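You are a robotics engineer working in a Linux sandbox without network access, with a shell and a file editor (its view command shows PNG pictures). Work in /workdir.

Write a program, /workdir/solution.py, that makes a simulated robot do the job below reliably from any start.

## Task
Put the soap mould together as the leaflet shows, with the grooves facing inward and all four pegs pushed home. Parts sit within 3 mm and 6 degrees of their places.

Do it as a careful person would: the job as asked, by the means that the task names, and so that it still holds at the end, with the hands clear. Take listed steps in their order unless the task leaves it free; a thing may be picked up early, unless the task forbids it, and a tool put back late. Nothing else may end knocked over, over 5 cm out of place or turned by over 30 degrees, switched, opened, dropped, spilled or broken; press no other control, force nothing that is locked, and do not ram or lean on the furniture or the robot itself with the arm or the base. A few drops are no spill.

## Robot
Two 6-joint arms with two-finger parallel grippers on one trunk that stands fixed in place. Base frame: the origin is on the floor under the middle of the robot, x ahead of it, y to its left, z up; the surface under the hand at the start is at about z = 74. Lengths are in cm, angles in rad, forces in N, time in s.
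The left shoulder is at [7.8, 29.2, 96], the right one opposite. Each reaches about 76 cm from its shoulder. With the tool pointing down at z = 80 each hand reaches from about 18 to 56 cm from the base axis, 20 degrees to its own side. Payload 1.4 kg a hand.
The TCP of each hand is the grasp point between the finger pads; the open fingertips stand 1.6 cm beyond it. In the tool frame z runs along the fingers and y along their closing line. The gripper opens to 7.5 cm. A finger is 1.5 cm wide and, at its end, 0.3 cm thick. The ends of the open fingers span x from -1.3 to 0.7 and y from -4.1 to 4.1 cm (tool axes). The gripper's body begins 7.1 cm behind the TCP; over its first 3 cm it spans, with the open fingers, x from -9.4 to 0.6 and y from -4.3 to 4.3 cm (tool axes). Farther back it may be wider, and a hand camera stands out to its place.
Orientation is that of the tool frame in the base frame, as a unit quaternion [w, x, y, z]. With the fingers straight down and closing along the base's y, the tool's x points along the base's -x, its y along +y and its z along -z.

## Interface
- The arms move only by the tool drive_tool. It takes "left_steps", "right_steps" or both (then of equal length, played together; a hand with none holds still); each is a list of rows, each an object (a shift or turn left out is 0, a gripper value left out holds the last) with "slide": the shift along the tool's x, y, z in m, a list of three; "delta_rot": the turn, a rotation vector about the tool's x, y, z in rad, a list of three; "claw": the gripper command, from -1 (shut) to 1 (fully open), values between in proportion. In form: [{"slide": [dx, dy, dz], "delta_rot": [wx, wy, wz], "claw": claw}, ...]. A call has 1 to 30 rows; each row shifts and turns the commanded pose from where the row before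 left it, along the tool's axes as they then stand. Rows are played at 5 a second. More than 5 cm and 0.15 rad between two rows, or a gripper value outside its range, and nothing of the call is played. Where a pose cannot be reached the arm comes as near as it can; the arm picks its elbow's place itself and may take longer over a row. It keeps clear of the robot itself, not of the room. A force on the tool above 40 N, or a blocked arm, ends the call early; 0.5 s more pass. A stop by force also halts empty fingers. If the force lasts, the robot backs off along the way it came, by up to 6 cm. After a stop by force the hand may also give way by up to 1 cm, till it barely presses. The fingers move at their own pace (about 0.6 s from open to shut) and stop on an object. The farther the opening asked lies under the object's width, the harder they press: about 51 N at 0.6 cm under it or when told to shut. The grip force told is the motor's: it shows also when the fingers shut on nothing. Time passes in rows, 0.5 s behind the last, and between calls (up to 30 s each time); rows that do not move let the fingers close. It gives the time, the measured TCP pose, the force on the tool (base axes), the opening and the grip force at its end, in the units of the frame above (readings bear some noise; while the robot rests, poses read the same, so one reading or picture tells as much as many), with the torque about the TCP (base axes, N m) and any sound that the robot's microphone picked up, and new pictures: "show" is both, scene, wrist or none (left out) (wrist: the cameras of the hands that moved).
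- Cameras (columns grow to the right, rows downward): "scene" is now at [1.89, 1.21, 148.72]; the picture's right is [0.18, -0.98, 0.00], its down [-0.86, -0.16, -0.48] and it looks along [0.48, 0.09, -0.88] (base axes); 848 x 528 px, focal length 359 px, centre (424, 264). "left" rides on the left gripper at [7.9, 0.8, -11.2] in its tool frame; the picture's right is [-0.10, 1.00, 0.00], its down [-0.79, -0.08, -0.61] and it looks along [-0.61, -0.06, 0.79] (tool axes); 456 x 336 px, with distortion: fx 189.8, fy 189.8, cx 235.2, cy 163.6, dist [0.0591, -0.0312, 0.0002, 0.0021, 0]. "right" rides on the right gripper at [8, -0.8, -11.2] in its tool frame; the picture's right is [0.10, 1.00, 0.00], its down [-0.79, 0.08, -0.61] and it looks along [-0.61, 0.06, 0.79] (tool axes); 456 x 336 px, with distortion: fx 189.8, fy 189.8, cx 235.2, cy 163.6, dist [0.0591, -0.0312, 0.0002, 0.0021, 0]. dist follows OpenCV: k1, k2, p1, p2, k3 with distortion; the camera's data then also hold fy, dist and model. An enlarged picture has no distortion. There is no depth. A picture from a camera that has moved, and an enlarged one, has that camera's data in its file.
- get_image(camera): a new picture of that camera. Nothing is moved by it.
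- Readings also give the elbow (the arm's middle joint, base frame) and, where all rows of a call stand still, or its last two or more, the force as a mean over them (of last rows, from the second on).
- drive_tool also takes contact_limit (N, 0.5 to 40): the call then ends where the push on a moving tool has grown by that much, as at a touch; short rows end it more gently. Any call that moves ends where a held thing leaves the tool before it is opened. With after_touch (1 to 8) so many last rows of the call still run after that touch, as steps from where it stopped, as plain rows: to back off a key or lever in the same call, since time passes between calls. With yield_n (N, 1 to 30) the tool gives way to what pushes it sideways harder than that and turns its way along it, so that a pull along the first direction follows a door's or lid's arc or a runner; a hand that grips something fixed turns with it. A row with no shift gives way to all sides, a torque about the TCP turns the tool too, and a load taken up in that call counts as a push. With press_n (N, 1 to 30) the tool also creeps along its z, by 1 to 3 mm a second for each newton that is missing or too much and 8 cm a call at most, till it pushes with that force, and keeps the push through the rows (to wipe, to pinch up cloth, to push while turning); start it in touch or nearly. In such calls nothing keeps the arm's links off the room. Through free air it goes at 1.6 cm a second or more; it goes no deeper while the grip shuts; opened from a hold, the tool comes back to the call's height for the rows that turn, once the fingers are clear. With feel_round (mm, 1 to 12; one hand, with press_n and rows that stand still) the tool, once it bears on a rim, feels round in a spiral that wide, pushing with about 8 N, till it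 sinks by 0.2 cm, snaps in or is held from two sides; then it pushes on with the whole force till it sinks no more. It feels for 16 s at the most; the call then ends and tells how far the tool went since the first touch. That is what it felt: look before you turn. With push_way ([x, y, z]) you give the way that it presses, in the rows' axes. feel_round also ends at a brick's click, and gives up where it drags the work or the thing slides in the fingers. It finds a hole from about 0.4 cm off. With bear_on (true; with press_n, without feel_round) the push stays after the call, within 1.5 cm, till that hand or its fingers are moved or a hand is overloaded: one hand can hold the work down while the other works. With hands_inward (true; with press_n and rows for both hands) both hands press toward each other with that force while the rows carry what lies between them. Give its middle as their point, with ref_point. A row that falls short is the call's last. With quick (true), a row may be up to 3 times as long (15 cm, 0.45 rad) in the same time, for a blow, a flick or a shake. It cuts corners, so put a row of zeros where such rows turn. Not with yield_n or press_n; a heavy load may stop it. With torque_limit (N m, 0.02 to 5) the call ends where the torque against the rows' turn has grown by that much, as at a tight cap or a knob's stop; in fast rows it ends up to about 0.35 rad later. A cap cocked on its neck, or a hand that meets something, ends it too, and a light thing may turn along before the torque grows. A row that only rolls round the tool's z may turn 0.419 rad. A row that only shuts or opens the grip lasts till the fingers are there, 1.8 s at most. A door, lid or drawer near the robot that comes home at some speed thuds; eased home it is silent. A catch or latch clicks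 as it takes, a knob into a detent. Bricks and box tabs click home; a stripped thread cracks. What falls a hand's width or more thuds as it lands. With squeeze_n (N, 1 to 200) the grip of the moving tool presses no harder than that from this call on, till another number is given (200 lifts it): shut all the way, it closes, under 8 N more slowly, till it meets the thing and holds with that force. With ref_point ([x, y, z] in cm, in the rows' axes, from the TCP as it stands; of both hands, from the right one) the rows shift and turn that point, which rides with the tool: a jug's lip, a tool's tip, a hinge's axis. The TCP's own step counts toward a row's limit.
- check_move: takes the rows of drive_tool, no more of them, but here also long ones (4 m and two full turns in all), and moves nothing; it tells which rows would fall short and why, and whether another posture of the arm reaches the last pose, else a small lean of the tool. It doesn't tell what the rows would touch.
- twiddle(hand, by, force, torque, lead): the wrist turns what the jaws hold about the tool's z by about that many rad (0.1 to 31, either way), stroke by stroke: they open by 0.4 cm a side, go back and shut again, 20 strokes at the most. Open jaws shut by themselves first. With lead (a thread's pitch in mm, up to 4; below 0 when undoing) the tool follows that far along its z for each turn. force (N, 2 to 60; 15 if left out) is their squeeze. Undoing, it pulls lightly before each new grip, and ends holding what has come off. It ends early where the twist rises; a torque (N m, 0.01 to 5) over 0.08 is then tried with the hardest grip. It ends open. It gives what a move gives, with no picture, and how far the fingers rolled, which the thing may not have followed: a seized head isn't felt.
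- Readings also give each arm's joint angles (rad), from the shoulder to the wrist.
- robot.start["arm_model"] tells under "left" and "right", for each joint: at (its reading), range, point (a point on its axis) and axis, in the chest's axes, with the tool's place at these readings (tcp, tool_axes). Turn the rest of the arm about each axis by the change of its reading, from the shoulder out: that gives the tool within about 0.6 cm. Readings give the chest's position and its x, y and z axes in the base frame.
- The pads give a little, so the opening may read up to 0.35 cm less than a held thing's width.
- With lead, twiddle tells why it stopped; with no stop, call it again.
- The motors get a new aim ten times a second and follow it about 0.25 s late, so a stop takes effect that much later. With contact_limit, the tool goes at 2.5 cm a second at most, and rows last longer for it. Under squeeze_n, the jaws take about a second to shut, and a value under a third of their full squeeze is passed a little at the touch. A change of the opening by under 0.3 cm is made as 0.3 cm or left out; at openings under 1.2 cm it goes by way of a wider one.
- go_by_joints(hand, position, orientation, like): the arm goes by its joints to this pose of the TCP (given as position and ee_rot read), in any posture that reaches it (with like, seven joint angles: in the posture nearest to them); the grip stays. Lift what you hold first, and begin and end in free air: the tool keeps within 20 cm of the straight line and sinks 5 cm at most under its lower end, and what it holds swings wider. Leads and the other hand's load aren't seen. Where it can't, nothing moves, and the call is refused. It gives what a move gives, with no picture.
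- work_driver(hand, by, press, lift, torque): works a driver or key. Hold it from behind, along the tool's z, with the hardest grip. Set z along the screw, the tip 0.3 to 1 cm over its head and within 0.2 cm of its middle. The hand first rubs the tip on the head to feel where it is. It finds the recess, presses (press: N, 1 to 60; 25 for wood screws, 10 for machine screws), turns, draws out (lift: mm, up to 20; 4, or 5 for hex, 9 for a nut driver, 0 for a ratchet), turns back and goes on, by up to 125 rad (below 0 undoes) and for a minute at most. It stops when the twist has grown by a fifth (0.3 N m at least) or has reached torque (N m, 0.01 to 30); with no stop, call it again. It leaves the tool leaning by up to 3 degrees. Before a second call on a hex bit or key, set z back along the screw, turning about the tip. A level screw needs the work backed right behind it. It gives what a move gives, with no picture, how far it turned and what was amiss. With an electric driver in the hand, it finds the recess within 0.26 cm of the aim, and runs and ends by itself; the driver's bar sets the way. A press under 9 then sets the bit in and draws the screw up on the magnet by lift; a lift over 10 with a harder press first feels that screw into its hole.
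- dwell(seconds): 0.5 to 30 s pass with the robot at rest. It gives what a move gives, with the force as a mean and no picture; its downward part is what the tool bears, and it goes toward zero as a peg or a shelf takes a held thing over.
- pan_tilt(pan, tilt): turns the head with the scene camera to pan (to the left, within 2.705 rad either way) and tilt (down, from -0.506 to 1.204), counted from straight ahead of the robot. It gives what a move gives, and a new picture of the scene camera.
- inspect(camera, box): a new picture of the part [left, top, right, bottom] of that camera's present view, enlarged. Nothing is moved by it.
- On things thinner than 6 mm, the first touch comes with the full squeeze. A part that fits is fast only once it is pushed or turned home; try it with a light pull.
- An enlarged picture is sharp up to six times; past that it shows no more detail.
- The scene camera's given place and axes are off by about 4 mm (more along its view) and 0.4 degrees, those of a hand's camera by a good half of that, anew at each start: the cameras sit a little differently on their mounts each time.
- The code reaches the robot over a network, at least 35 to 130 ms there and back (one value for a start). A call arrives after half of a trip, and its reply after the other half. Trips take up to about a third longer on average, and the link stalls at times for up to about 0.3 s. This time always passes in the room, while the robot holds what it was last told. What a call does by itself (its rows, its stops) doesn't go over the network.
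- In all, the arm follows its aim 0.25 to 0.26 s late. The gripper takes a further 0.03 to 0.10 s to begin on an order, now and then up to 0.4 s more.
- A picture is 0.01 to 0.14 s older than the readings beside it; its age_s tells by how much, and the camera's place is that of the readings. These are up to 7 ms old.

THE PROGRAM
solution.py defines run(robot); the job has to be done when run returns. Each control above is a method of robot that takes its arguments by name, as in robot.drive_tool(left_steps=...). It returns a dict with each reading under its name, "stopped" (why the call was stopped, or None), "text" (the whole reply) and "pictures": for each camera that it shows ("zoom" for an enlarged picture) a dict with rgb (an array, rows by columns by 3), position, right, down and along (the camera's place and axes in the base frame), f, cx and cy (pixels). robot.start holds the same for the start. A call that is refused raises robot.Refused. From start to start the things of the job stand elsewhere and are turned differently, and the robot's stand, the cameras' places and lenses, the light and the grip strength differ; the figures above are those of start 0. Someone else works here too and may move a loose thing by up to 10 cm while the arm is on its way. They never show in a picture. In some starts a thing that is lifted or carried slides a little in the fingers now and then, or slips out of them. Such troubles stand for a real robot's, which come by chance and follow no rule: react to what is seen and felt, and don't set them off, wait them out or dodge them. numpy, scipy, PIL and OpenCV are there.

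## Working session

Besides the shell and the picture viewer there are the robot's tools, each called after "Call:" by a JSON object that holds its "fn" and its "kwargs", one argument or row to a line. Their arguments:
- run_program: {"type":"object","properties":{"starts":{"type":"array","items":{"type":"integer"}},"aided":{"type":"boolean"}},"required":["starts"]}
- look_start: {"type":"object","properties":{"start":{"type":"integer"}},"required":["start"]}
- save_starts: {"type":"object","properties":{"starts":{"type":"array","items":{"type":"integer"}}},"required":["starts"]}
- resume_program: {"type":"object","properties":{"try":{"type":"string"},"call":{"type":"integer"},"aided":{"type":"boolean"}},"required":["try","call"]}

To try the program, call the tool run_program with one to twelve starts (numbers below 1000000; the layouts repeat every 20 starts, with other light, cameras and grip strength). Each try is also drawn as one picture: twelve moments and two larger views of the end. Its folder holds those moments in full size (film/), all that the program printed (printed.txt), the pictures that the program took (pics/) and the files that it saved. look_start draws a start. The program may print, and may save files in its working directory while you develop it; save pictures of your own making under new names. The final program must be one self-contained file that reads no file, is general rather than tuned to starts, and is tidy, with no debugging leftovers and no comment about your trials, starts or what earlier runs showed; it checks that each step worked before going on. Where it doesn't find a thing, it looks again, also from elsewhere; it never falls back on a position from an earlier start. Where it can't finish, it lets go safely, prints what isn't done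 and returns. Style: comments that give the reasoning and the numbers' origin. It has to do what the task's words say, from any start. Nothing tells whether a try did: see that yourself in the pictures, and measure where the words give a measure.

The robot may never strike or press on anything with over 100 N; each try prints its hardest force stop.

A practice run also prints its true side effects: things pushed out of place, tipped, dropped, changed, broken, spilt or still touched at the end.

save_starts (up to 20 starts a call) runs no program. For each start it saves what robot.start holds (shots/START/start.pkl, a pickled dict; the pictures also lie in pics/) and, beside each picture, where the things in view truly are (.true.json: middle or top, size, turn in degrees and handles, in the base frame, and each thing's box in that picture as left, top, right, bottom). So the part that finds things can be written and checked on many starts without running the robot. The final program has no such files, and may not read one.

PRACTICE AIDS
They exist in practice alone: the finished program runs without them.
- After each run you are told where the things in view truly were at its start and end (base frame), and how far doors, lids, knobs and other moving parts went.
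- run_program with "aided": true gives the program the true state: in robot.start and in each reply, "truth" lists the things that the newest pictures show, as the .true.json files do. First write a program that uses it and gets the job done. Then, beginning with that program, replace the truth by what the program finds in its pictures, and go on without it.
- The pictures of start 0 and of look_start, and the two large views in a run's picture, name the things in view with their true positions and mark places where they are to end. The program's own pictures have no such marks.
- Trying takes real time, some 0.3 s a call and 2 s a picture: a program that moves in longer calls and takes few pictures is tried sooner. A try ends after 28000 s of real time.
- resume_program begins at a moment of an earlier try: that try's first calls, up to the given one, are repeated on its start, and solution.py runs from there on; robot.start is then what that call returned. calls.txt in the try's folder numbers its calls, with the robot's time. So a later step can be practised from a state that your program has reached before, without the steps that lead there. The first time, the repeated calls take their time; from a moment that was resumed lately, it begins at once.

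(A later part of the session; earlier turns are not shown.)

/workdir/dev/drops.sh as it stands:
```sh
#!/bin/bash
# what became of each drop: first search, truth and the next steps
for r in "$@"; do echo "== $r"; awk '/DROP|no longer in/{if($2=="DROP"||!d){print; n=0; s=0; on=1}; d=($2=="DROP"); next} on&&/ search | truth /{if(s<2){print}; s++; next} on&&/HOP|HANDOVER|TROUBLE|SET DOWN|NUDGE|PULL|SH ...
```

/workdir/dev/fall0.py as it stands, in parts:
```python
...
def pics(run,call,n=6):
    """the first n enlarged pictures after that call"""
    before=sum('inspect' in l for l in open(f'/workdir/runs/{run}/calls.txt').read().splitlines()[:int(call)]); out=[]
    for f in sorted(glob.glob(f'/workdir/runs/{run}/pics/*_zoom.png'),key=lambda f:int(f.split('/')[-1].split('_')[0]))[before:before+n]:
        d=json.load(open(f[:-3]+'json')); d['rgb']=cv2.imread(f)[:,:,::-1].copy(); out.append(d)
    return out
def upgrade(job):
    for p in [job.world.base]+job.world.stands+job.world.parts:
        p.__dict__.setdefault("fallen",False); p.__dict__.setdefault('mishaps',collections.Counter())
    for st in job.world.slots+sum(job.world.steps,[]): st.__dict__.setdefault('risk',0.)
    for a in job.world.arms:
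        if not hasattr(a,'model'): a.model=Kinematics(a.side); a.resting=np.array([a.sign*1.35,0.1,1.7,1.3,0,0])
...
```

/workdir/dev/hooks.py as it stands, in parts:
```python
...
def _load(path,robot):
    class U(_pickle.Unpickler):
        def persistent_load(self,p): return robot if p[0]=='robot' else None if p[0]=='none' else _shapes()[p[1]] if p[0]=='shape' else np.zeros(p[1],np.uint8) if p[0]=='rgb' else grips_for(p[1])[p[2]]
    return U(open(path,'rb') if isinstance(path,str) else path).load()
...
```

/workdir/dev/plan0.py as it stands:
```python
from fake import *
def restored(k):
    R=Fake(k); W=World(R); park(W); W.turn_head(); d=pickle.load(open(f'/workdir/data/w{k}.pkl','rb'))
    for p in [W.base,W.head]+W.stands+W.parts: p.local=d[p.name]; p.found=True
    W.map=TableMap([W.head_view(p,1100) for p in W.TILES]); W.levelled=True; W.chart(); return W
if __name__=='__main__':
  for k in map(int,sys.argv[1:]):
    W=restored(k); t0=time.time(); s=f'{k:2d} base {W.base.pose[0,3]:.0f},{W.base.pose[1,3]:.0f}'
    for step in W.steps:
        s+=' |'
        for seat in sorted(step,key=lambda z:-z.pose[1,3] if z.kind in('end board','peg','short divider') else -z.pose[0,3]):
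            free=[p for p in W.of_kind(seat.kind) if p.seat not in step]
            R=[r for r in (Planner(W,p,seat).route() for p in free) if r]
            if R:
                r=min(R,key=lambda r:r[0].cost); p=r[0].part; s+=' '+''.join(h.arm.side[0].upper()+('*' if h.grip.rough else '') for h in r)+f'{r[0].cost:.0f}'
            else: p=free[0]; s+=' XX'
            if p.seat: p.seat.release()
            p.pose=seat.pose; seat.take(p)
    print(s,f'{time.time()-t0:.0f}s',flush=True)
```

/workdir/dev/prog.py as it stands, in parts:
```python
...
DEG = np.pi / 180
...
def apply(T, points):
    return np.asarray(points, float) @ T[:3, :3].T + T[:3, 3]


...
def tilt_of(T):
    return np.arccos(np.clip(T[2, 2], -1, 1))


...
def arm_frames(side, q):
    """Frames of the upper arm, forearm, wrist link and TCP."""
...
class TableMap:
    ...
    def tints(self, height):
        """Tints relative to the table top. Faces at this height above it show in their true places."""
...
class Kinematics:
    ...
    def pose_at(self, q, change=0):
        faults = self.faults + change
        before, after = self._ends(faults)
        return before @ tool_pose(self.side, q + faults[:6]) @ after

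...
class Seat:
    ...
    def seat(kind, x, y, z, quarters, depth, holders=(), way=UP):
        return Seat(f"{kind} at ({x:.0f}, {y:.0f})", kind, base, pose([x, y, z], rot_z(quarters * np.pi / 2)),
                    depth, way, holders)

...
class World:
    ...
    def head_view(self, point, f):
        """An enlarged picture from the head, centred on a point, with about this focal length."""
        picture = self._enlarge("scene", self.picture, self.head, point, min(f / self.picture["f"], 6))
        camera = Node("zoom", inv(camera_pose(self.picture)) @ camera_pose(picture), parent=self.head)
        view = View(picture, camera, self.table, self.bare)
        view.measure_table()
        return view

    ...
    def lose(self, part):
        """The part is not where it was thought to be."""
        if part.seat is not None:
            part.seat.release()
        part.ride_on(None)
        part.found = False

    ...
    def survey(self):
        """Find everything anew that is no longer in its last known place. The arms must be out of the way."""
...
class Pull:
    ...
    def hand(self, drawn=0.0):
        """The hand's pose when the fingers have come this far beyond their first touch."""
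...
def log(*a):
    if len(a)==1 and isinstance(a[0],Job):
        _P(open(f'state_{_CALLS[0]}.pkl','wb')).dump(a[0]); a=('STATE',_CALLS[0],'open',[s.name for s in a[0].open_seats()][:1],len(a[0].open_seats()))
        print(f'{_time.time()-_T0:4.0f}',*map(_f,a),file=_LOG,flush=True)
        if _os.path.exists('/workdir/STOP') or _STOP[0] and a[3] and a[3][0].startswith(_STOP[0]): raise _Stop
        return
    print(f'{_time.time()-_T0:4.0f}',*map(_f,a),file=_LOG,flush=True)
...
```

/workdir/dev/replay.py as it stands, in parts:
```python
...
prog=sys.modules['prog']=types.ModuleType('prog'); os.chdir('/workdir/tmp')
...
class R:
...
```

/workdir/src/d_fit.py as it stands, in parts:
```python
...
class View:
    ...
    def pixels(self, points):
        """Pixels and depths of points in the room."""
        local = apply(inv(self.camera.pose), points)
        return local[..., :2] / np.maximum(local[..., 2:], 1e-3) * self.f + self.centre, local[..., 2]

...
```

Call:
{"fn": "run_program", "kwargs": {
  "starts": [80,81,82,84]
}}

```text
start 80: the program ran to its end; ended at 940 s after 1026 calls; force stops 0; side effects: none; picture: runs/030_start80/film.png
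truly, at the start (base frame, cm): soap mould base middle [40.9, 15.9, 74.9], turned -87.0 degrees; mould end board middle [46.6, -6.4, 77.6], turned -92.0 degrees; mould side board middle [47.9, 38.1, 76.5], turned -1.0 degrees; long divider middle [51.6, 46.6, 77.1], turned -7.0 degrees; top batten middle [67.5, 7.7, 74.6], turned -96.0 degrees; mould end board middle [46.2, -11.4, 77.6], turned -87.0 degrees; mould side board middle [45.5, 41.5, 76.5], turned 0.0 degrees; long divider middle [52.1, 50.7, 77.1], turned -7.0 degrees; top batten middle [47.2, 65.3, 74.6], turned -32.0 degrees; short divider middle [37.8, -21.5, 77.1], turned -73.0 degrees; mould peg middle [61.2, -20.8, 78.2], turned -116.0 degrees; short divider middle [38.9, -25.0, 77.1], turned -73.0 degrees; mould peg middle [59.6, -24.1, 78.2], turned -116.0 degrees; short divider middle [40.0, -28.6, 77.1], turned -73.0 degrees; mould peg middle [57.9, -27.4, 78.2], turned -116.0 degrees; short divider middle [41.1, -32.1, 77.1], turned -73.0 degrees
truly, at the end (base frame, cm): soap mould base middle [39.9, 15.7, 74.9], turned -87.0 degrees; mould end board middle [39.2, 28.6, 78.8], turned 93.0 degrees; mould side board middle [48.0, 16.2, 78.3], turned -87.0 degrees; long divider middle [37.4, 15.5, 78.3], turned -87.0 degrees; top batten middle [45.1, 16.1, 81.5], turned -87.0 degrees; mould end board middle [40.6, 2.8, 78.8], turned -87.0 degrees; mould side board middle [31.8, 15.2, 78.3], turned 93.0 degrees; long divider middle [42.5, 15.9, 78.3], turned -87.0 degrees; top batten middle [34.8, 15.5, 81.4], turned 93.0 degrees; short divider middle [40.3, 8.4, 78.3], turned -86.0 degrees; mould peg middle [31.3, 2.4, 79.5], turned -27.0 degrees; short divider middle [40.1, 13.3, 78.3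], turned -87.0 degrees; mould peg middle [50.0, 3.4, 79.5], turned -72.0 degrees; short divider middle [39.9, 18.2, 78.3], turned -86.0 degrees; mould peg middle [29.9, 28.1, 79.5], turned -27.0 degrees; short divider middle [39.6, 23.0, 78.3], turned -86.0 degrees
Trouble: the batten 1 is no longer in the left hand

start 81: the program ran to its end; ended at 791 s after 927 calls; force stops 0; side effects: none; picture: runs/030_start81/film.png
truly, at the start (base frame, cm): soap mould base middle [37.5, 6.3, 74.9], turned -93.0 degrees; mould end board middle [43.4, -14.6, 77.6], turned -97.0 degrees; mould side board middle [40.3, 26.2, 76.5], turned 1.0 degrees; long divider middle [35.1, 36.5, 77.1], turned -7.0 degrees; top batten middle [53.1, 6.2, 74.6], turned -89.0 degrees; mould end board middle [39.4, -22.1, 77.6], turned 90.0 degrees; mould side board middle [40.6, 29.9, 76.5], turned -2.0 degrees; long divider middle [35.6, 40.6, 77.1], turned -7.0 degrees; top batten middle [53.6, 50.7, 74.6], turned -178.0 degrees; short divider middle [36.9, -29.6, 77.1], turned -83.0 degrees; mould peg middle [51.8, -28.5, 78.2], turned -77.0 degrees; short divider middle [37.3, -33.3, 77.1], turned -83.0 degrees; mould peg middle [52.7, -32.1, 78.2], turned -77.0 degrees; short divider middle [37.8, -37.0, 77.1], turned -83.0 degrees; mould peg middle [53.5, -35.7, 78.2], turned -77.0 degrees; short divider middle [38.2, -40.7, 77.1], turned -83.0 degrees
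truly, at the end (base frame, cm): soap mould base middle [37.5, 6.3, 74.9], turned -93.0 degrees; mould end board middle [38.3, 19.2, 78.8], turned 87.0 degrees; mould side board middle [29.4, 6.8, 78.3], turned 87.0 degrees; long divider middle [40.1, 6.2, 78.3], turned -93.0 degrees; top batten middle [32.5, 6.6, 81.4], turned -93.0 degrees; mould end board middle [36.8, -6.6, 78.8], turned -93.0 degrees; mould side board middle [45.7, 5.8, 78.3], turned -93.0 degrees; long divider middle [35.0, 6.4, 78.3], turned -93.0 degrees; top batten middle [42.7, 6.1, 81.4], turned 87.0 degrees; short divider middle [37.4, 3.8, 78.3], turned -94.0 degrees; mould peg middle [27.5, -6.0, 79.5], turned 102.0 degrees; short divider middle [37.2, -1.0, 78.3], turned -93.0 degrees; mould peg middle [46.1, -7.0, 79.5], turned 57.0 degrees; short divider middle [37.8, 8.8, 78.3], turned -93.0 degrees; mould peg middle [28.9, 19.6, 79.5], turned 72.0 degrees; short divider middle [38.0, 13.7, 78.3], turned -93.0 degrees
Trouble: the side board 2 is no longer in the left hand

start 82: the program ran to its end; ended at 826 s after 953 calls; force stops 0; side effects: none; picture: runs/030_start82/film.png
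truly, at the start (base frame, cm): soap mould base middle [40.4, 4.1, 74.9], turned 77.0 degrees; mould end board middle [62.0, -29.3, 77.6], turned 173.0 degrees; mould side board middle [45.9, 25.9, 76.5], turned 0.0 degrees; long divider middle [50.8, 45.0, 77.1], turned -1.0 degrees; top batten middle [59.7, 4.0, 74.6], turned 93.0 degrees; mould end board middle [44.6, -43.7, 77.6], turned -59.0 degrees; mould side board middle [44.0, 32.7, 76.5], turned 13.0 degrees; long divider middle [50.9, 49.2, 77.1], turned -1.0 degrees; top batten middle [51.7, 63.6, 74.6], turned 156.0 degrees; short divider middle [39.9, -18.2, 77.1], turned -87.0 degrees; mould peg middle [55.9, -18.3, 78.2], turned -102.0 degrees; short divider middle [40.1, -21.9, 77.1], turned -87.0 degrees; mould peg middle [55.1, -21.9, 78.2], turned -102.0 degrees; short divider middle [40.3, -25.6, 77.1], turned -87.0 degrees; mould peg middle [54.3, -25.5, 78.2], turned -102.0 degrees; short divider middle [40.5, -29.3, 77.1], turned -87.0 degrees
truly, at the end (base frame, cm): soap mould base middle [40.4, 4.1, 74.9], turned 77.0 degrees; mould end board middle [37.4, -8.4, 78.8], turned -103.0 degrees; mould side board middle [32.4, 6.0, 78.3], turned 77.0 degrees; long divider middle [42.8, 3.6, 78.3], turned -103.0 degrees; top batten middle [35.5, 5.3, 81.4], turned 77.0 degrees; mould end board middle [43.4, 16.7, 78.8], turned 77.0 degrees; mould side board middle [48.3, 2.3, 78.3], turned -103.0 degrees; long divider middle [37.8, 4.7, 78.3], turned -103.0 degrees; top batten middle [45.3, 3.0, 81.4], turned 76.0 degrees; short divider middle [38.6, -2.9, 78.3], turned -103.0 degrees; mould peg middle [28.3, -6.3, 79.5], turned -28.0 degrees; short divider middle [39.8, 1.8, 78.3],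 turned -103.0 degrees; mould peg middle [46.4, -10.5, 79.5], turned -163.0 degrees; short divider middle [40.9, 6.6, 78.3], turned -103.0 degrees; mould peg middle [34.3, 18.9, 79.5], turned 16.0 degrees; short divider middle [42.0, 11.3, 78.3], turned -103.0 degrees
Trouble: the batten 2 is not where it was

start 84: the program ran to its end; ended at 868 s after 996 calls; force stops 0; side effects: none; picture: runs/030_start84/film.png
truly, at the start (base frame, cm): soap mould base middle [35.0, 15.7, 74.9], turned 81.0 degrees; mould end board middle [36.6, -7.9, 77.6], turned -102.0 degrees; mould side board middle [40.5, 36.5, 76.5], turned 0.0 degrees; long divider middle [36.0, 45.9, 77.1], turned 0.0 degrees; top batten middle [58.1, 14.1, 74.6], turned 74.0 degrees; mould end board middle [56.5, -22.8, 77.6], turned 10.0 degrees; mould side board middle [39.5, 40.0, 76.5], turned 0.0 degrees; long divider middle [36.0, 50.1, 77.1], turned 0.0 degrees; top batten middle [45.2, 63.3, 74.6], turned -161.0 degrees; short divider middle [36.2, -18.4, 77.1], turned -86.0 degrees; mould peg middle [50.1, -17.8, 78.2], turned -95.0 degrees; short divider middle [36.4, -22.0, 77.1], turned -86.0 degrees; mould peg middle [49.8, -21.5, 78.2], turned -95.0 degrees; short divider middle [36.6, -25.7, 77.1], turned -86.0 degrees; mould peg middle [49.5, -25.2, 78.2], turned -95.0 degrees; short divider middle [36.9, -29.4, 77.1], turned -86.0 degrees
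truly, at the end (base frame, cm): soap mould base middle [35.0, 15.7, 74.9], turned 81.0 degrees; mould end board middle [37.0, 28.5, 78.8], turned 81.0 degrees; mould side board middle [43.1, 14.5, 78.3], turned -99.0 degrees; long divider middle [37.7, 15.4, 78.3], turned -99.0 degrees; top batten middle [30.1, 16.6, 81.4], turned 81.0 degrees; mould end board middle [33.1, 3.0, 78.8], turned -99.0 degrees; mould side board middle [27.0, 17.0, 78.3], turned 81.0 degrees; long divider middle [32.6, 16.2, 78.3], turned -99.0 degrees; top batten middle [40.2, 15.0, 81.5], turned 81.0 degrees; short divider middle [36.3, 23.0, 78.3], turned -99.0 degrees; mould peg middle [46.2, 27.0, 79.5], turned -114.0 degrees; short divider middle [34.1, 8.5, 78.3], turned -99.0 degrees; mould peg middle [23.9, 4.4, 79.5], turned 66.0 degrees; short divider middle [34.8, 13.3, 78.3], turned -99.0 degrees; mould peg middle [42.3, 1.6, 79.5], turned 6.0 degrees; short divider middle [35.5, 18.2, 78.3], turned -99.0 degrees
```

```bash
cd /workdir; cp -r src src_030; cp solution.py data/solution_030.py; dev/drops.sh 029_start2000 029_start2001 029_start2002 029_start2004 029_start2005 2>&1 | cut -c1-150 | head -90
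```

```text
== 029_start2000
DROP peg 1 21 22 [30.8 1.5 85.1] -89.7
search peg 1 0.3 True [33.0 80.2 74.8] -178.9 89.8
   truth mine [29.3 80.2 74.8]
HANDOVER peg 1 0.3 left flat at -1, heading 180, pitch -15 -> at 0, heading 0, pitch 40 0.0 5.3 [35.0 0.0 92.0] -90.0 15.0
TROUBLE the peg 1 is not where it was 
HOP peg 2 right at 0, heading 0, pitch 20 -> peg at (13, -9) 8.3 2
DROP peg 3 5 27 [59.3 -22.5 84.9] 156.2
search peg 3 0.7 True [58.6 -22.5 77.1] -21.6 89.2
   truth ([60.0, -22.7, 80.5], -114.0, 0) mine [62.1 -23.9 77.1]
TROUBLE no peg can be brought to its place 
HOP peg 4 right at 0, heading 0, pitch 45 -> peg at (-13, -9) 6.0 1
HANDOVER peg 1 0.3 left flat at -1, heading 180, pitch -15 -> at 0, heading 0, pitch 45 0.0 7.4 [41.0 0.0 92.0] -90.0 15.0
== 029_start2001
DROP peg 4 22 35 [36.6 -11.0 86.1] -165.3
search peg 4 0.6 True [27.9 -10.0 74.5] -160.6 87.7
   truth ([24.0, -11.3, 74.7], 102.0, 86) mine [24.4 -11.2 74.7]
TROUBLE no peg can be brought to its place 
== 029_start2002
TROUBLE the end board 2 is no longer in the right hand 
search end board 2 0.5 True [61.0 -36.6 74.9] 84.8 89.7
   truth ([65.5, -37.1, 74.9], 177.0, 90) mine [64.6 -37.0 74.9]
TROUBLE no end board can be brought to its place 
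== 029_start2004
DROP peg 4 15 24 [54.3 12.1 85.4] 117.2
search peg 4 0.3 True [84.8 79.5 74.9] -170.7 91.4
   truth ([46.4, 2.1, 74.7], -136.0, 86) mine [88.5 80.0 74.9]
TROUBLE no peg can be brought to its place 
HOP peg 1 right at 0, heading 0, pitch 10 -> peg at (-13, 9) 8.0 2
HOP peg 1 left at 0, heading 0, pitch 10 -> peg at (13, -9) 4.0 1
DROP peg 1 7 15 [32.3 7.0 85.6] 49.7
search peg 1 0.3 True [84.2 79.3 74.9] -170.1 91.2
   truth ([46.4, 2.1, 74.7], -136.0, 86) mine [87.9 80.0 74.8]
TROUBLE no peg can be brought to its place 
HOP peg 2 right at 0, heading 0, pitch 10 -> peg at (-13, 9) 8.0 2
HOP peg 2 left at 0, heading 0, pitch 10 -> peg at (13, -9) 4.0 1
== 029_start2005
DROP peg 3 7 17 [56.5 -11.1 85.6] -147.6
search peg 3 0.9 True [56.5 -10.6 74.4] 14.2 85.9
   truth ([60.3, -9.3, 74.7], -77.0, 86) mine [60.1 -9.6 74.6]
HANDOVER peg 3 0.3 right flat at -1, heading 180, pitch 30 -> at 0, heading 0, pitch 10 0.0 2.3 [35.0 -12.0 92.0] 75.0 60.0
TROUBLE the peg 3 is no longer in the right hand 
search peg 3 1.0 True [30.4 -17.8 74.6] 84.3 88.5
   truth ([31.1, -13.8, 74.7], 173.0, 86) mine [30.8 -14.2 74.7]
HOP peg 4 right at 0, heading 0, pitch 35 -> peg at (13, -9) 5.0 1
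HANDOVER peg 3 0.3 right flat at -1, heading 180, pitch 0 -> at 0, heading 0, pitch 15 75.0 0.1 [35.0 -12.0 92.0] 60.0 60.0
HOP peg 3 left at 0, heading 0, pitch 15 -> peg at (13, 9) 7.0 1
DROP short divider 1 7 8 [39.7 19.4 85.0] -176.4
search short divider 1 0.5 True [66.0 17.3 78.0] 77.8 139.8
   truth ([38.5, 19.8, 83.3], -86.0, 0) mine [67.6 17.0 76.1]
TROUBLE no short divider can be brought to its place 
HOP short divider 2 right at 0, heading 0, pitch 20 -> short divider at (7, 0) 8.1 2
HOP short divider 2 left at 0, heading 0, pitch 10 -> short divider at (-7, 0) 4.0 1
DROP short divider 2 3 8 [40.5 8.2 85.0] -176.5
search short divider 2 0.5 True [62.4 15.9 82.0] 77.9 140.3
   truth ([42.8, 8.7, 83.3], -87.0, 0) ([38.5, 19.7, 83.3], -86.0, 0) mine [64.0 15.6 80.0]
TROUBLE no short divider can be brought to its place 
HOP short divider 3 right at 0, heading 0, pitch 20 -> short divider at (7, 0) 8.1 2
HOP short divider 3 left at 0, heading 0, pitch 10 -> short divider at (-7, 0) 4.0 1
```

```bash
cd /workdir; cat > dev/q.py <<'E'
import glob,re,collections
hops=collections.Counter(); seen=set()
for f in sorted(glob.glob('/workdir/runs/0*/log.txt')):
    run=f.split('/')[3]
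    if int(run[:3])<12: continue
    L=open(f).read().splitlines(); n=0; drop=False
    for i,l in enumerate(L):
        if ' HOP ' in l: n+=1; hops[' '.join(l.split()[2:4]).rstrip('1234 ')]+=1; drop=False; h=i
        if ' HANDOVER ' in l: drop=False; h=i
        if ' DROP ' in l: drop=True
        if 'no longer in' in l and not drop:
            mv=[x for x in L[h:i] if ' move ' in x]; k=max(j for j,x in enumerate(mv) if 'open 0.0' in x) if any('open 0.0' in x for x in mv) else -1
            s=[x for x in L[i:i+30] if ' search ' in x][:1]
            print(run,'hop',n,l.split('the ')[1].split(' is')[0],'| move',len(mv)-1-k,mv[-1].split()[3],'rows', re.findall(r'(?:row|step) \d+',mv[-1]), 'THUD' if any('thud' in x for x in L[i-4:i+3]) else '', ' '.join(s[0].split()[-7:-5]) if s else '')
print(hops)
E
python dev/q.py
```

```text
017_start24 hop 5 side board 2 | move 2 23 rows ['row 4']  board 2
018_start28 hop 3 end board 2 | move 2 12 rows ['row 8']  board 2
018_start28 hop 4 end board 2 | move 2 11 rows ['row 4']  board 2
018_start32 hop 1 end board 2 | move 2 21 rows ['row 8']  board 2
021_start41 hop 3 side board 2 | move 2 22 rows ['row 4']  0.48 False
021_start42 hop 2 end board 1 | move 2 18 rows ['row 9']  0.55 True
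021_start43 hop 2 end board 1 | move 2 16 rows ['row 5']  0.53 True
021_start43 hop 3 end board 1 | move 2 17 rows ['row 6']  0.53 True
021_start46 hop 4 side board 1 | move 2 27 rows ['row 8']  0.55 False
021_start49 hop 1 end board 1 | move 2 17 rows ['row 4']  0.64 False
024_start44 hop 4 end board 2 | move 2 25 rows ['row 10'] THUD 0.40 True
025_start63 hop 2 end board 1 | move 2 16 rows ['row 5']  0.53 True
025_start73 hop 13 short divider 3 | move 2 20 rows ['row 14'] THUD 0.83 True
025_start74 hop 20 batten 1 | move 2 22 rows ['row 6']  0.66 False
025_start76 hop 1 end board 1 | move 2 22 rows ['row 20'] THUD 0.57 True
025_start76 hop 2 end board 1 | move 2 24 rows ['row 5']  0.57 True
029_start2002 hop 3 end board 2 | move 2 26 rows ['row 9']  0.51 True
029_start2005 hop 9 peg 3 | move 2 17 rows ['row 16'] THUD 1.09 True
029_start2009 hop 4 side board 2 | move 2 21 rows ['row 5']  0.53 False
029_start2009 hop 13 peg 1 | move 8 28 rows ['row 16'] THUD 0.96 True
Counter({'peg': 180, 'end board': 177, 'short divider': 152, 'side board': 122, 'long divider': 57, 'batten': 43})
```

```bash
cd /workdir; grep -nE "DROP|STATE|search |fallen" runs/029_start2005/log.txt | sed -n '/DROP short divider 1/,+6p' | cut -c1-150; cat dev/chart0.py; cat dev/viz.py | head -40
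```

```text
578:1191 DROP short divider 1 7 8 [39.75 19.46 85.06] -176.47
580:1194 STATE 713 open ['short divider at (-7, 0)'] 4
583:1205 fallen 23/0.41/74.3 22/0.41/74.2 24/0.57/78.1 14/0.42/78.2 15/0.41/77.5
584:1205 search short divider 1 0.57 True [66.08 17.37 78.02] 77.88 139.88
596:1211 STATE 725 open ['short divider at (-7, 0)'] 4
597:1211 STATE 725 open ['short divider at (-7, 0)'] 4
599:1212 STATE 725 open ['short divider at (-7, 0)'] 4
from plan0 import *
ims=[]
for k in range(20):
    W=restored(k)
    t=W.map.tints(0)+W.table; g=t[...,0]-t[...,1]/2+t[...,2]/3; r=g+t[...,1]; b=(r+g)/2-t[...,2]
    im=cv2.resize(np.clip(np.exp(np.dstack([r,g,b]))-12,0,255).astype(np.uint8),None,fx=.5,fy=.5,interpolation=cv2.INTER_AREA)
    for m,c in ((W.from_edge>0,(255,0,0)),(W.from_other==0,(0,0,255))):
        m=cv2.resize(m.astype(np.uint8),None,fx=2,fy=2,interpolation=0); cv2.drawContours(im,cv2.findContours(m,cv2.RETR_LIST,1)[0],-1,c,1)
    im=im[::-1,::-1].copy(); cv2.putText(im,str(k),(5,15),0,.5,(255,255,0),2); ims.append(im)
cv2.imwrite('/tmp/lay.png',np.vstack([np.hstack(ims[i:i+4]) for i in range(0,20,4)])[...,::-1])
def draw(marks,scale=2):
    im=cv2.resize(marks.view.rgb,None,fx=scale,fy=scale,interpolation=cv2.INTER_CUBIC); s=marks.support()
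    for uv,a,q in zip(marks.uv,marks.across,s):
        c=(uv+.5)*scale-.5; t=a[::-1]*[1,-1]*1.0*scale
        cv2.line(im,tuple(((c-t)*16).astype(int)),tuple(((c+t)*16).astype(int)),(0,255,0) if q>.3 else (255,255,0) if q>.1 else (255,0,255),1,cv2.LINE_AA,4)
    return im
def campose(p): 
    R=np.c_[p['right'],p['down'],p['along']]; u,_,v=np.linalg.svd(R); return pose(p['position'],u@v)
```

```bash
cd /workdir/dev; cat > fall1.py <<'E'
# offline: the map, the chart and the patches right after a drop
from fall0 import *
def resurvey(run,call):
    r=R(); job=prog._load(f'/workdir/runs/{run}/state_{call}.pkl',r); upgrade(job); w=job.world; r.pics=pics(run,call,10)
    for a in w.arms:
        if a.lost_load: w.lose(a.load); a.load=None
        a.hand.local=a.model.pose_at(a.resting)
        for n,f in zip(a.links,arm_frames(a.side,a.resting)): n.local=f
    return job
def mapim(W,h=0):
    t=W.map.tints(h)+W.table; g=t[...,0]-t[...,1]/2+t[...,2]/3; r=g+t[...,1]; b=(r+g)/2-t[...,2]
    im=np.ascontiguousarray(np.clip(np.exp(np.dstack([r,g,b]))-12,0,255).astype(np.uint8))
    for m,c in ((W.from_edge>0,(255,0,0)),(W.from_other==0,(0,0,255))):
        m=cv2.resize(m.astype(np.uint8),None,fx=4,fy=4,interpolation=0); cv2.drawContours(im,cv2.findContours(m,cv2.RETR_LIST,1)[0],-1,c,1)
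    return im[::-1,::-1].copy()
if __name__=='__main__':
    prog._LOG=sys.stdout
    job=resurvey(*sys.argv[1:3]); w=job.world; keep=w.from_edge,w.from_other; w.survey(); w.from_edge,w.from_other=keep
    cv2.imwrite('/workdir/tmp/a.png',cv2.resize(mapim(w),None,fx=2,fy=2)[...,::-1])
E
python fall1.py 029_start2005 713
```

```text
   2 fallen 20/0.50/78.2 22/0.41/74.2 21/0.40/74.2 20/0.50/78.1 10/0.52/74.2
   2 in seat? short rack at -6 0.02 127
   2 in seat? short divider at (-7, 0) 0.41 77
   2 search short divider 1 1.00 False [39.36 21.02 75.75] 3.80 2.30
```

View /workdir/tmp/a.png

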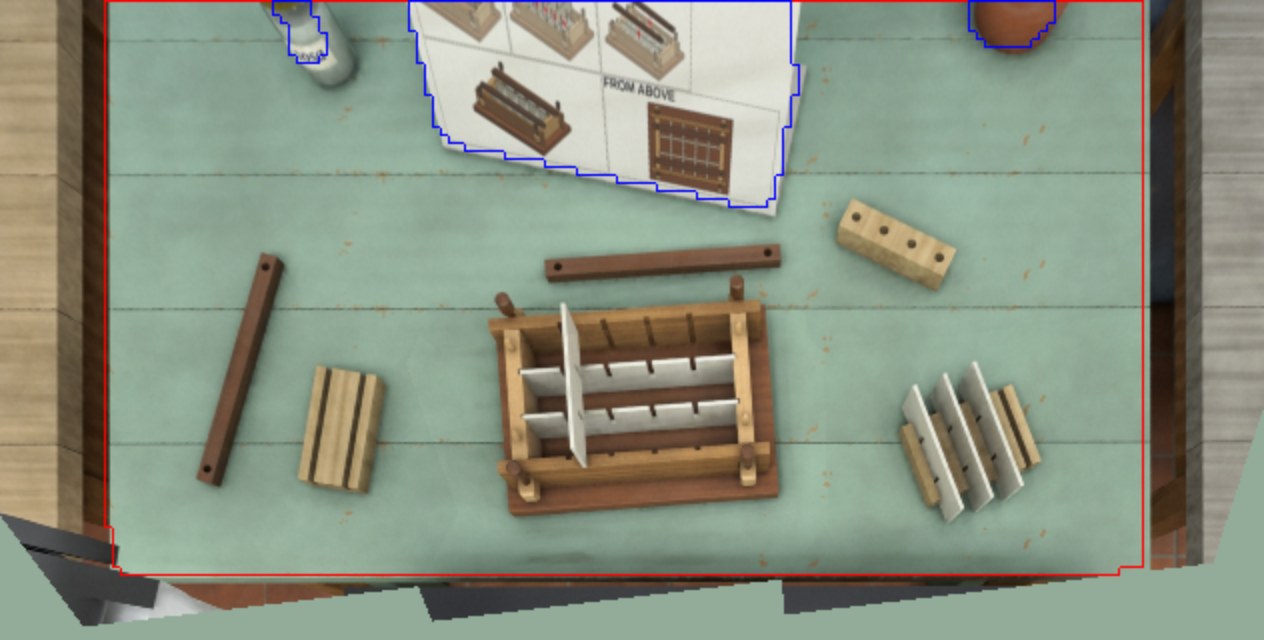

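```bash
cd /workdir/dev; cat > fall2.py <<'E'
# regression over recorded drops: python fall2.py [filter...]; -p also plans
from fall1 import *
import re,ast,io
def cases(pattern):
    for f in sorted(glob.glob(f'/workdir/runs/{pattern}/log.txt')):
        run=f.split('/')[3]
        if not os.path.exists(f'/workdir/runs/{run}/pics'): continue
        L=open(f).read().splitlines()
        for i,l in enumerate(L):
            if 'no longer in' in l:
                name=l.split('the ')[1].split(' is')[0]; st=[x.split()[2] for x in L[i:i+4] if ' STATE ' in x]
                j=next((j for j in range(i,min(i+40,len(L)-1)) if f' search {name} ' in L[j]),None)
                tr=[ast.literal_eval(t) for t in re.findall(r'\(\[.*?\)',L[j+1])] if j and 'truth' in L[j+1] else []
                if st: yield run,st[0],name,tr
if __name__=='__main__':
    a=[x for x in sys.argv[1:] if not x.startswith('-')]
    for run,call,name,tr in cases(a[0]):
        if a[1:] and not any(k in name or k==call for k in a[1:]): continue
        prog._LOG=sys.stdout if '-v' in sys.argv else io.StringIO()
        job=resurvey(run,call); w=job.world; p=next(p for p in w.parts if p.name==name); t0=time.time()
        for o in w.parts:
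            if o.fallen: o.found=False
        w.survey(); c=apply(p.pose,p.shape.bounds.mean(0))
        err=min([(np.linalg.norm(c-t[0]),t) for t in tr],default=(-1,''))
        sup=[l.split(name)[1].split()[0] for l in (prog._LOG.getvalue().splitlines() if '-v' not in sys.argv else []) if f'search {name}' in l]
        print(run[-4:],call,name,'found' if p.found else 'NOT  ',*sup[:1],p.seat.name if p.seat else '',c.round(1),f'tilt {tilt_of(p.pose)/DEG:.0f} err {err[0]:.1f}',err[1] if err[0]>1.2 or not p.found else '',f'{time.time()-t0:.0f}s',flush=True)
E
(python fall2.py '029*' peg batten > ../tmp/f1.txt 2>&1 &  python fall2.py '029*' divider board > ../tmp/f2.txt 2>&1; wait); cat ../tmp/f1.txt ../tmp/f2.txt
```

```text
2000 293 peg 1 found 0.34  [29.3 80.2 74.8] tilt 90 err -1.0  4s
2000 429 peg 3 found 0.36  [28.9 80.3 74.8] tilt 90 err 107.7 ([60.0, -22.7, 80.5], -114.0, 0) 6s
2001 380 peg 4 found 0.65  [ 24.5 -11.3  74.7] tilt 88 err 0.5  4s
2004 245 peg 4 found 0.31  [88.5 80.1 74.9] tilt 91 err 88.6 ([46.4, 2.1, 74.7], -136.0, 86) 5s
2004 330 peg 1 NOT   0.27  [32.2  7.1 89.3] tilt 0 err 20.9 ([46.4, 2.1, 74.7], -136.0, 86) 5s
2005 367 peg 3 found 0.97  [60.1 -9.7 74.7] tilt 86 err 0.4  2s
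2005 395 peg 3 found 1.10  [ 30.8 -14.2  74.8] tilt 89 err 0.5  3s
2006 319 peg 1 found 1.06  [ 65.4 -25.3  74.7] tilt 88 err -1.0  3s
2006 505 peg 3 found 0.30  [41.1 70.3 74.8] tilt 89 err 60.5 ([38.6, 9.9, 76.5], -46.0, 86) 3s
2007 341 peg 3 found 1.09  [ 55.5 -16.9  74.7] tilt 86 err 0.6  2s
2007 498 peg 4 found 0.74  [28.3 -9.4 76.1] tilt 91 err 0.6  2s
2008 431 peg 3 found 1.06  [ 60.5 -18.5  74.7] tilt 86 err 0.4  3s
2009 365 peg 1 NOT   0.00  [46.6 18.7 88.8] tilt 0 err -1.0  2s
2009 392 peg 2 NOT   0.00  [ 53.2 -12.2  89.5] tilt 1 err -1.0  3s
2009 428 peg 3 NOT   0.27  [46.9 -5.1 89.7] tilt 2 err -1.0  5s
2009 735 peg 1 found 0.96  [ 34.2 -41.5  74.7] tilt 86 err 0.6  3s
2002 123 end board 2 found 0.64  [ 64.7 -37.   74.9] tilt 90 err 0.8  9s
2005 713 short divider 1 found 1.00 short divider at (-7, 0) [39.4 20.9 78.2] tilt 2 err 5.2 ([38.5, 19.8, 83.3], -86.0, 0) 3s
2005 807 short divider 2 found 0.41  [70.7 17.2 76. ] tilt 52 err 30.1 ([42.8, 8.7, 83.3], -87.0, 0) 6s
2007 722 long divider 2 found 0.65  [42.  18.4 82. ] tilt 68 err 0.5  7s
2007 882 short divider 1 found 0.52  [64.6 -8.2 76.1] tilt 141 err 28.9 ([43.9, -28.3, 78.1], -96.0, 13) 4s
2008 896 short divider 4 found 0.38  [38.8 -5.  82.5] tilt 175 err 2.0 ([39.8, -4.5, 80.9], -92.0, 22) 9s
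2009 190 side board 2 found 0.53  [43.5 35.8 76.5] tilt 0 err 0.5  3s
```

```bash
cd /workdir/dev; cat > q.py <<'E'
from fall1 import *
import io
prog._LOG=io.StringIO()
ims=[]
for run,call,c in [('2000',293,(30.8,1.5,76)),('2000',429,(60,-22.7,80)),('2004',245,(46.4,2.1,74.7)),('2004',330,(32,7,76)),('2006',505,(38.6,9.9,76.5)),('2007',882,(43.9,-28.3,78)),('2008',896,(39.8,-4.5,81)),('2009',365,(46.6,18.7,76)),('2009',392,(53,-12,75))]:
    w=resurvey('029_start'+run,call).world; vs=[w.head_view(p,1100) for p in w.TILES]; c=np.array(c)
    v=max(vs,key=lambda v:np.minimum(v.pixels(c)[0],v.size-v.pixels(c)[0]).min()); uv=v.pixels(c)[0]
    im=cv2.getRectSubPix(v.rgb,(400,300),tuple(map(float,uv))); cv2.circle(im,(200,150),3,(255,0,0)); cv2.putText(im,f'{run} {call}',(5,15),0,.5,(255,255,0),2); ims.append(im)
cv2.imwrite('/workdir/tmp/a.png',np.vstack([np.hstack(ims[i:i+3]) for i in (0,3,6)])[...,::-1])
E
python q.py
```

```text
(no output)
```

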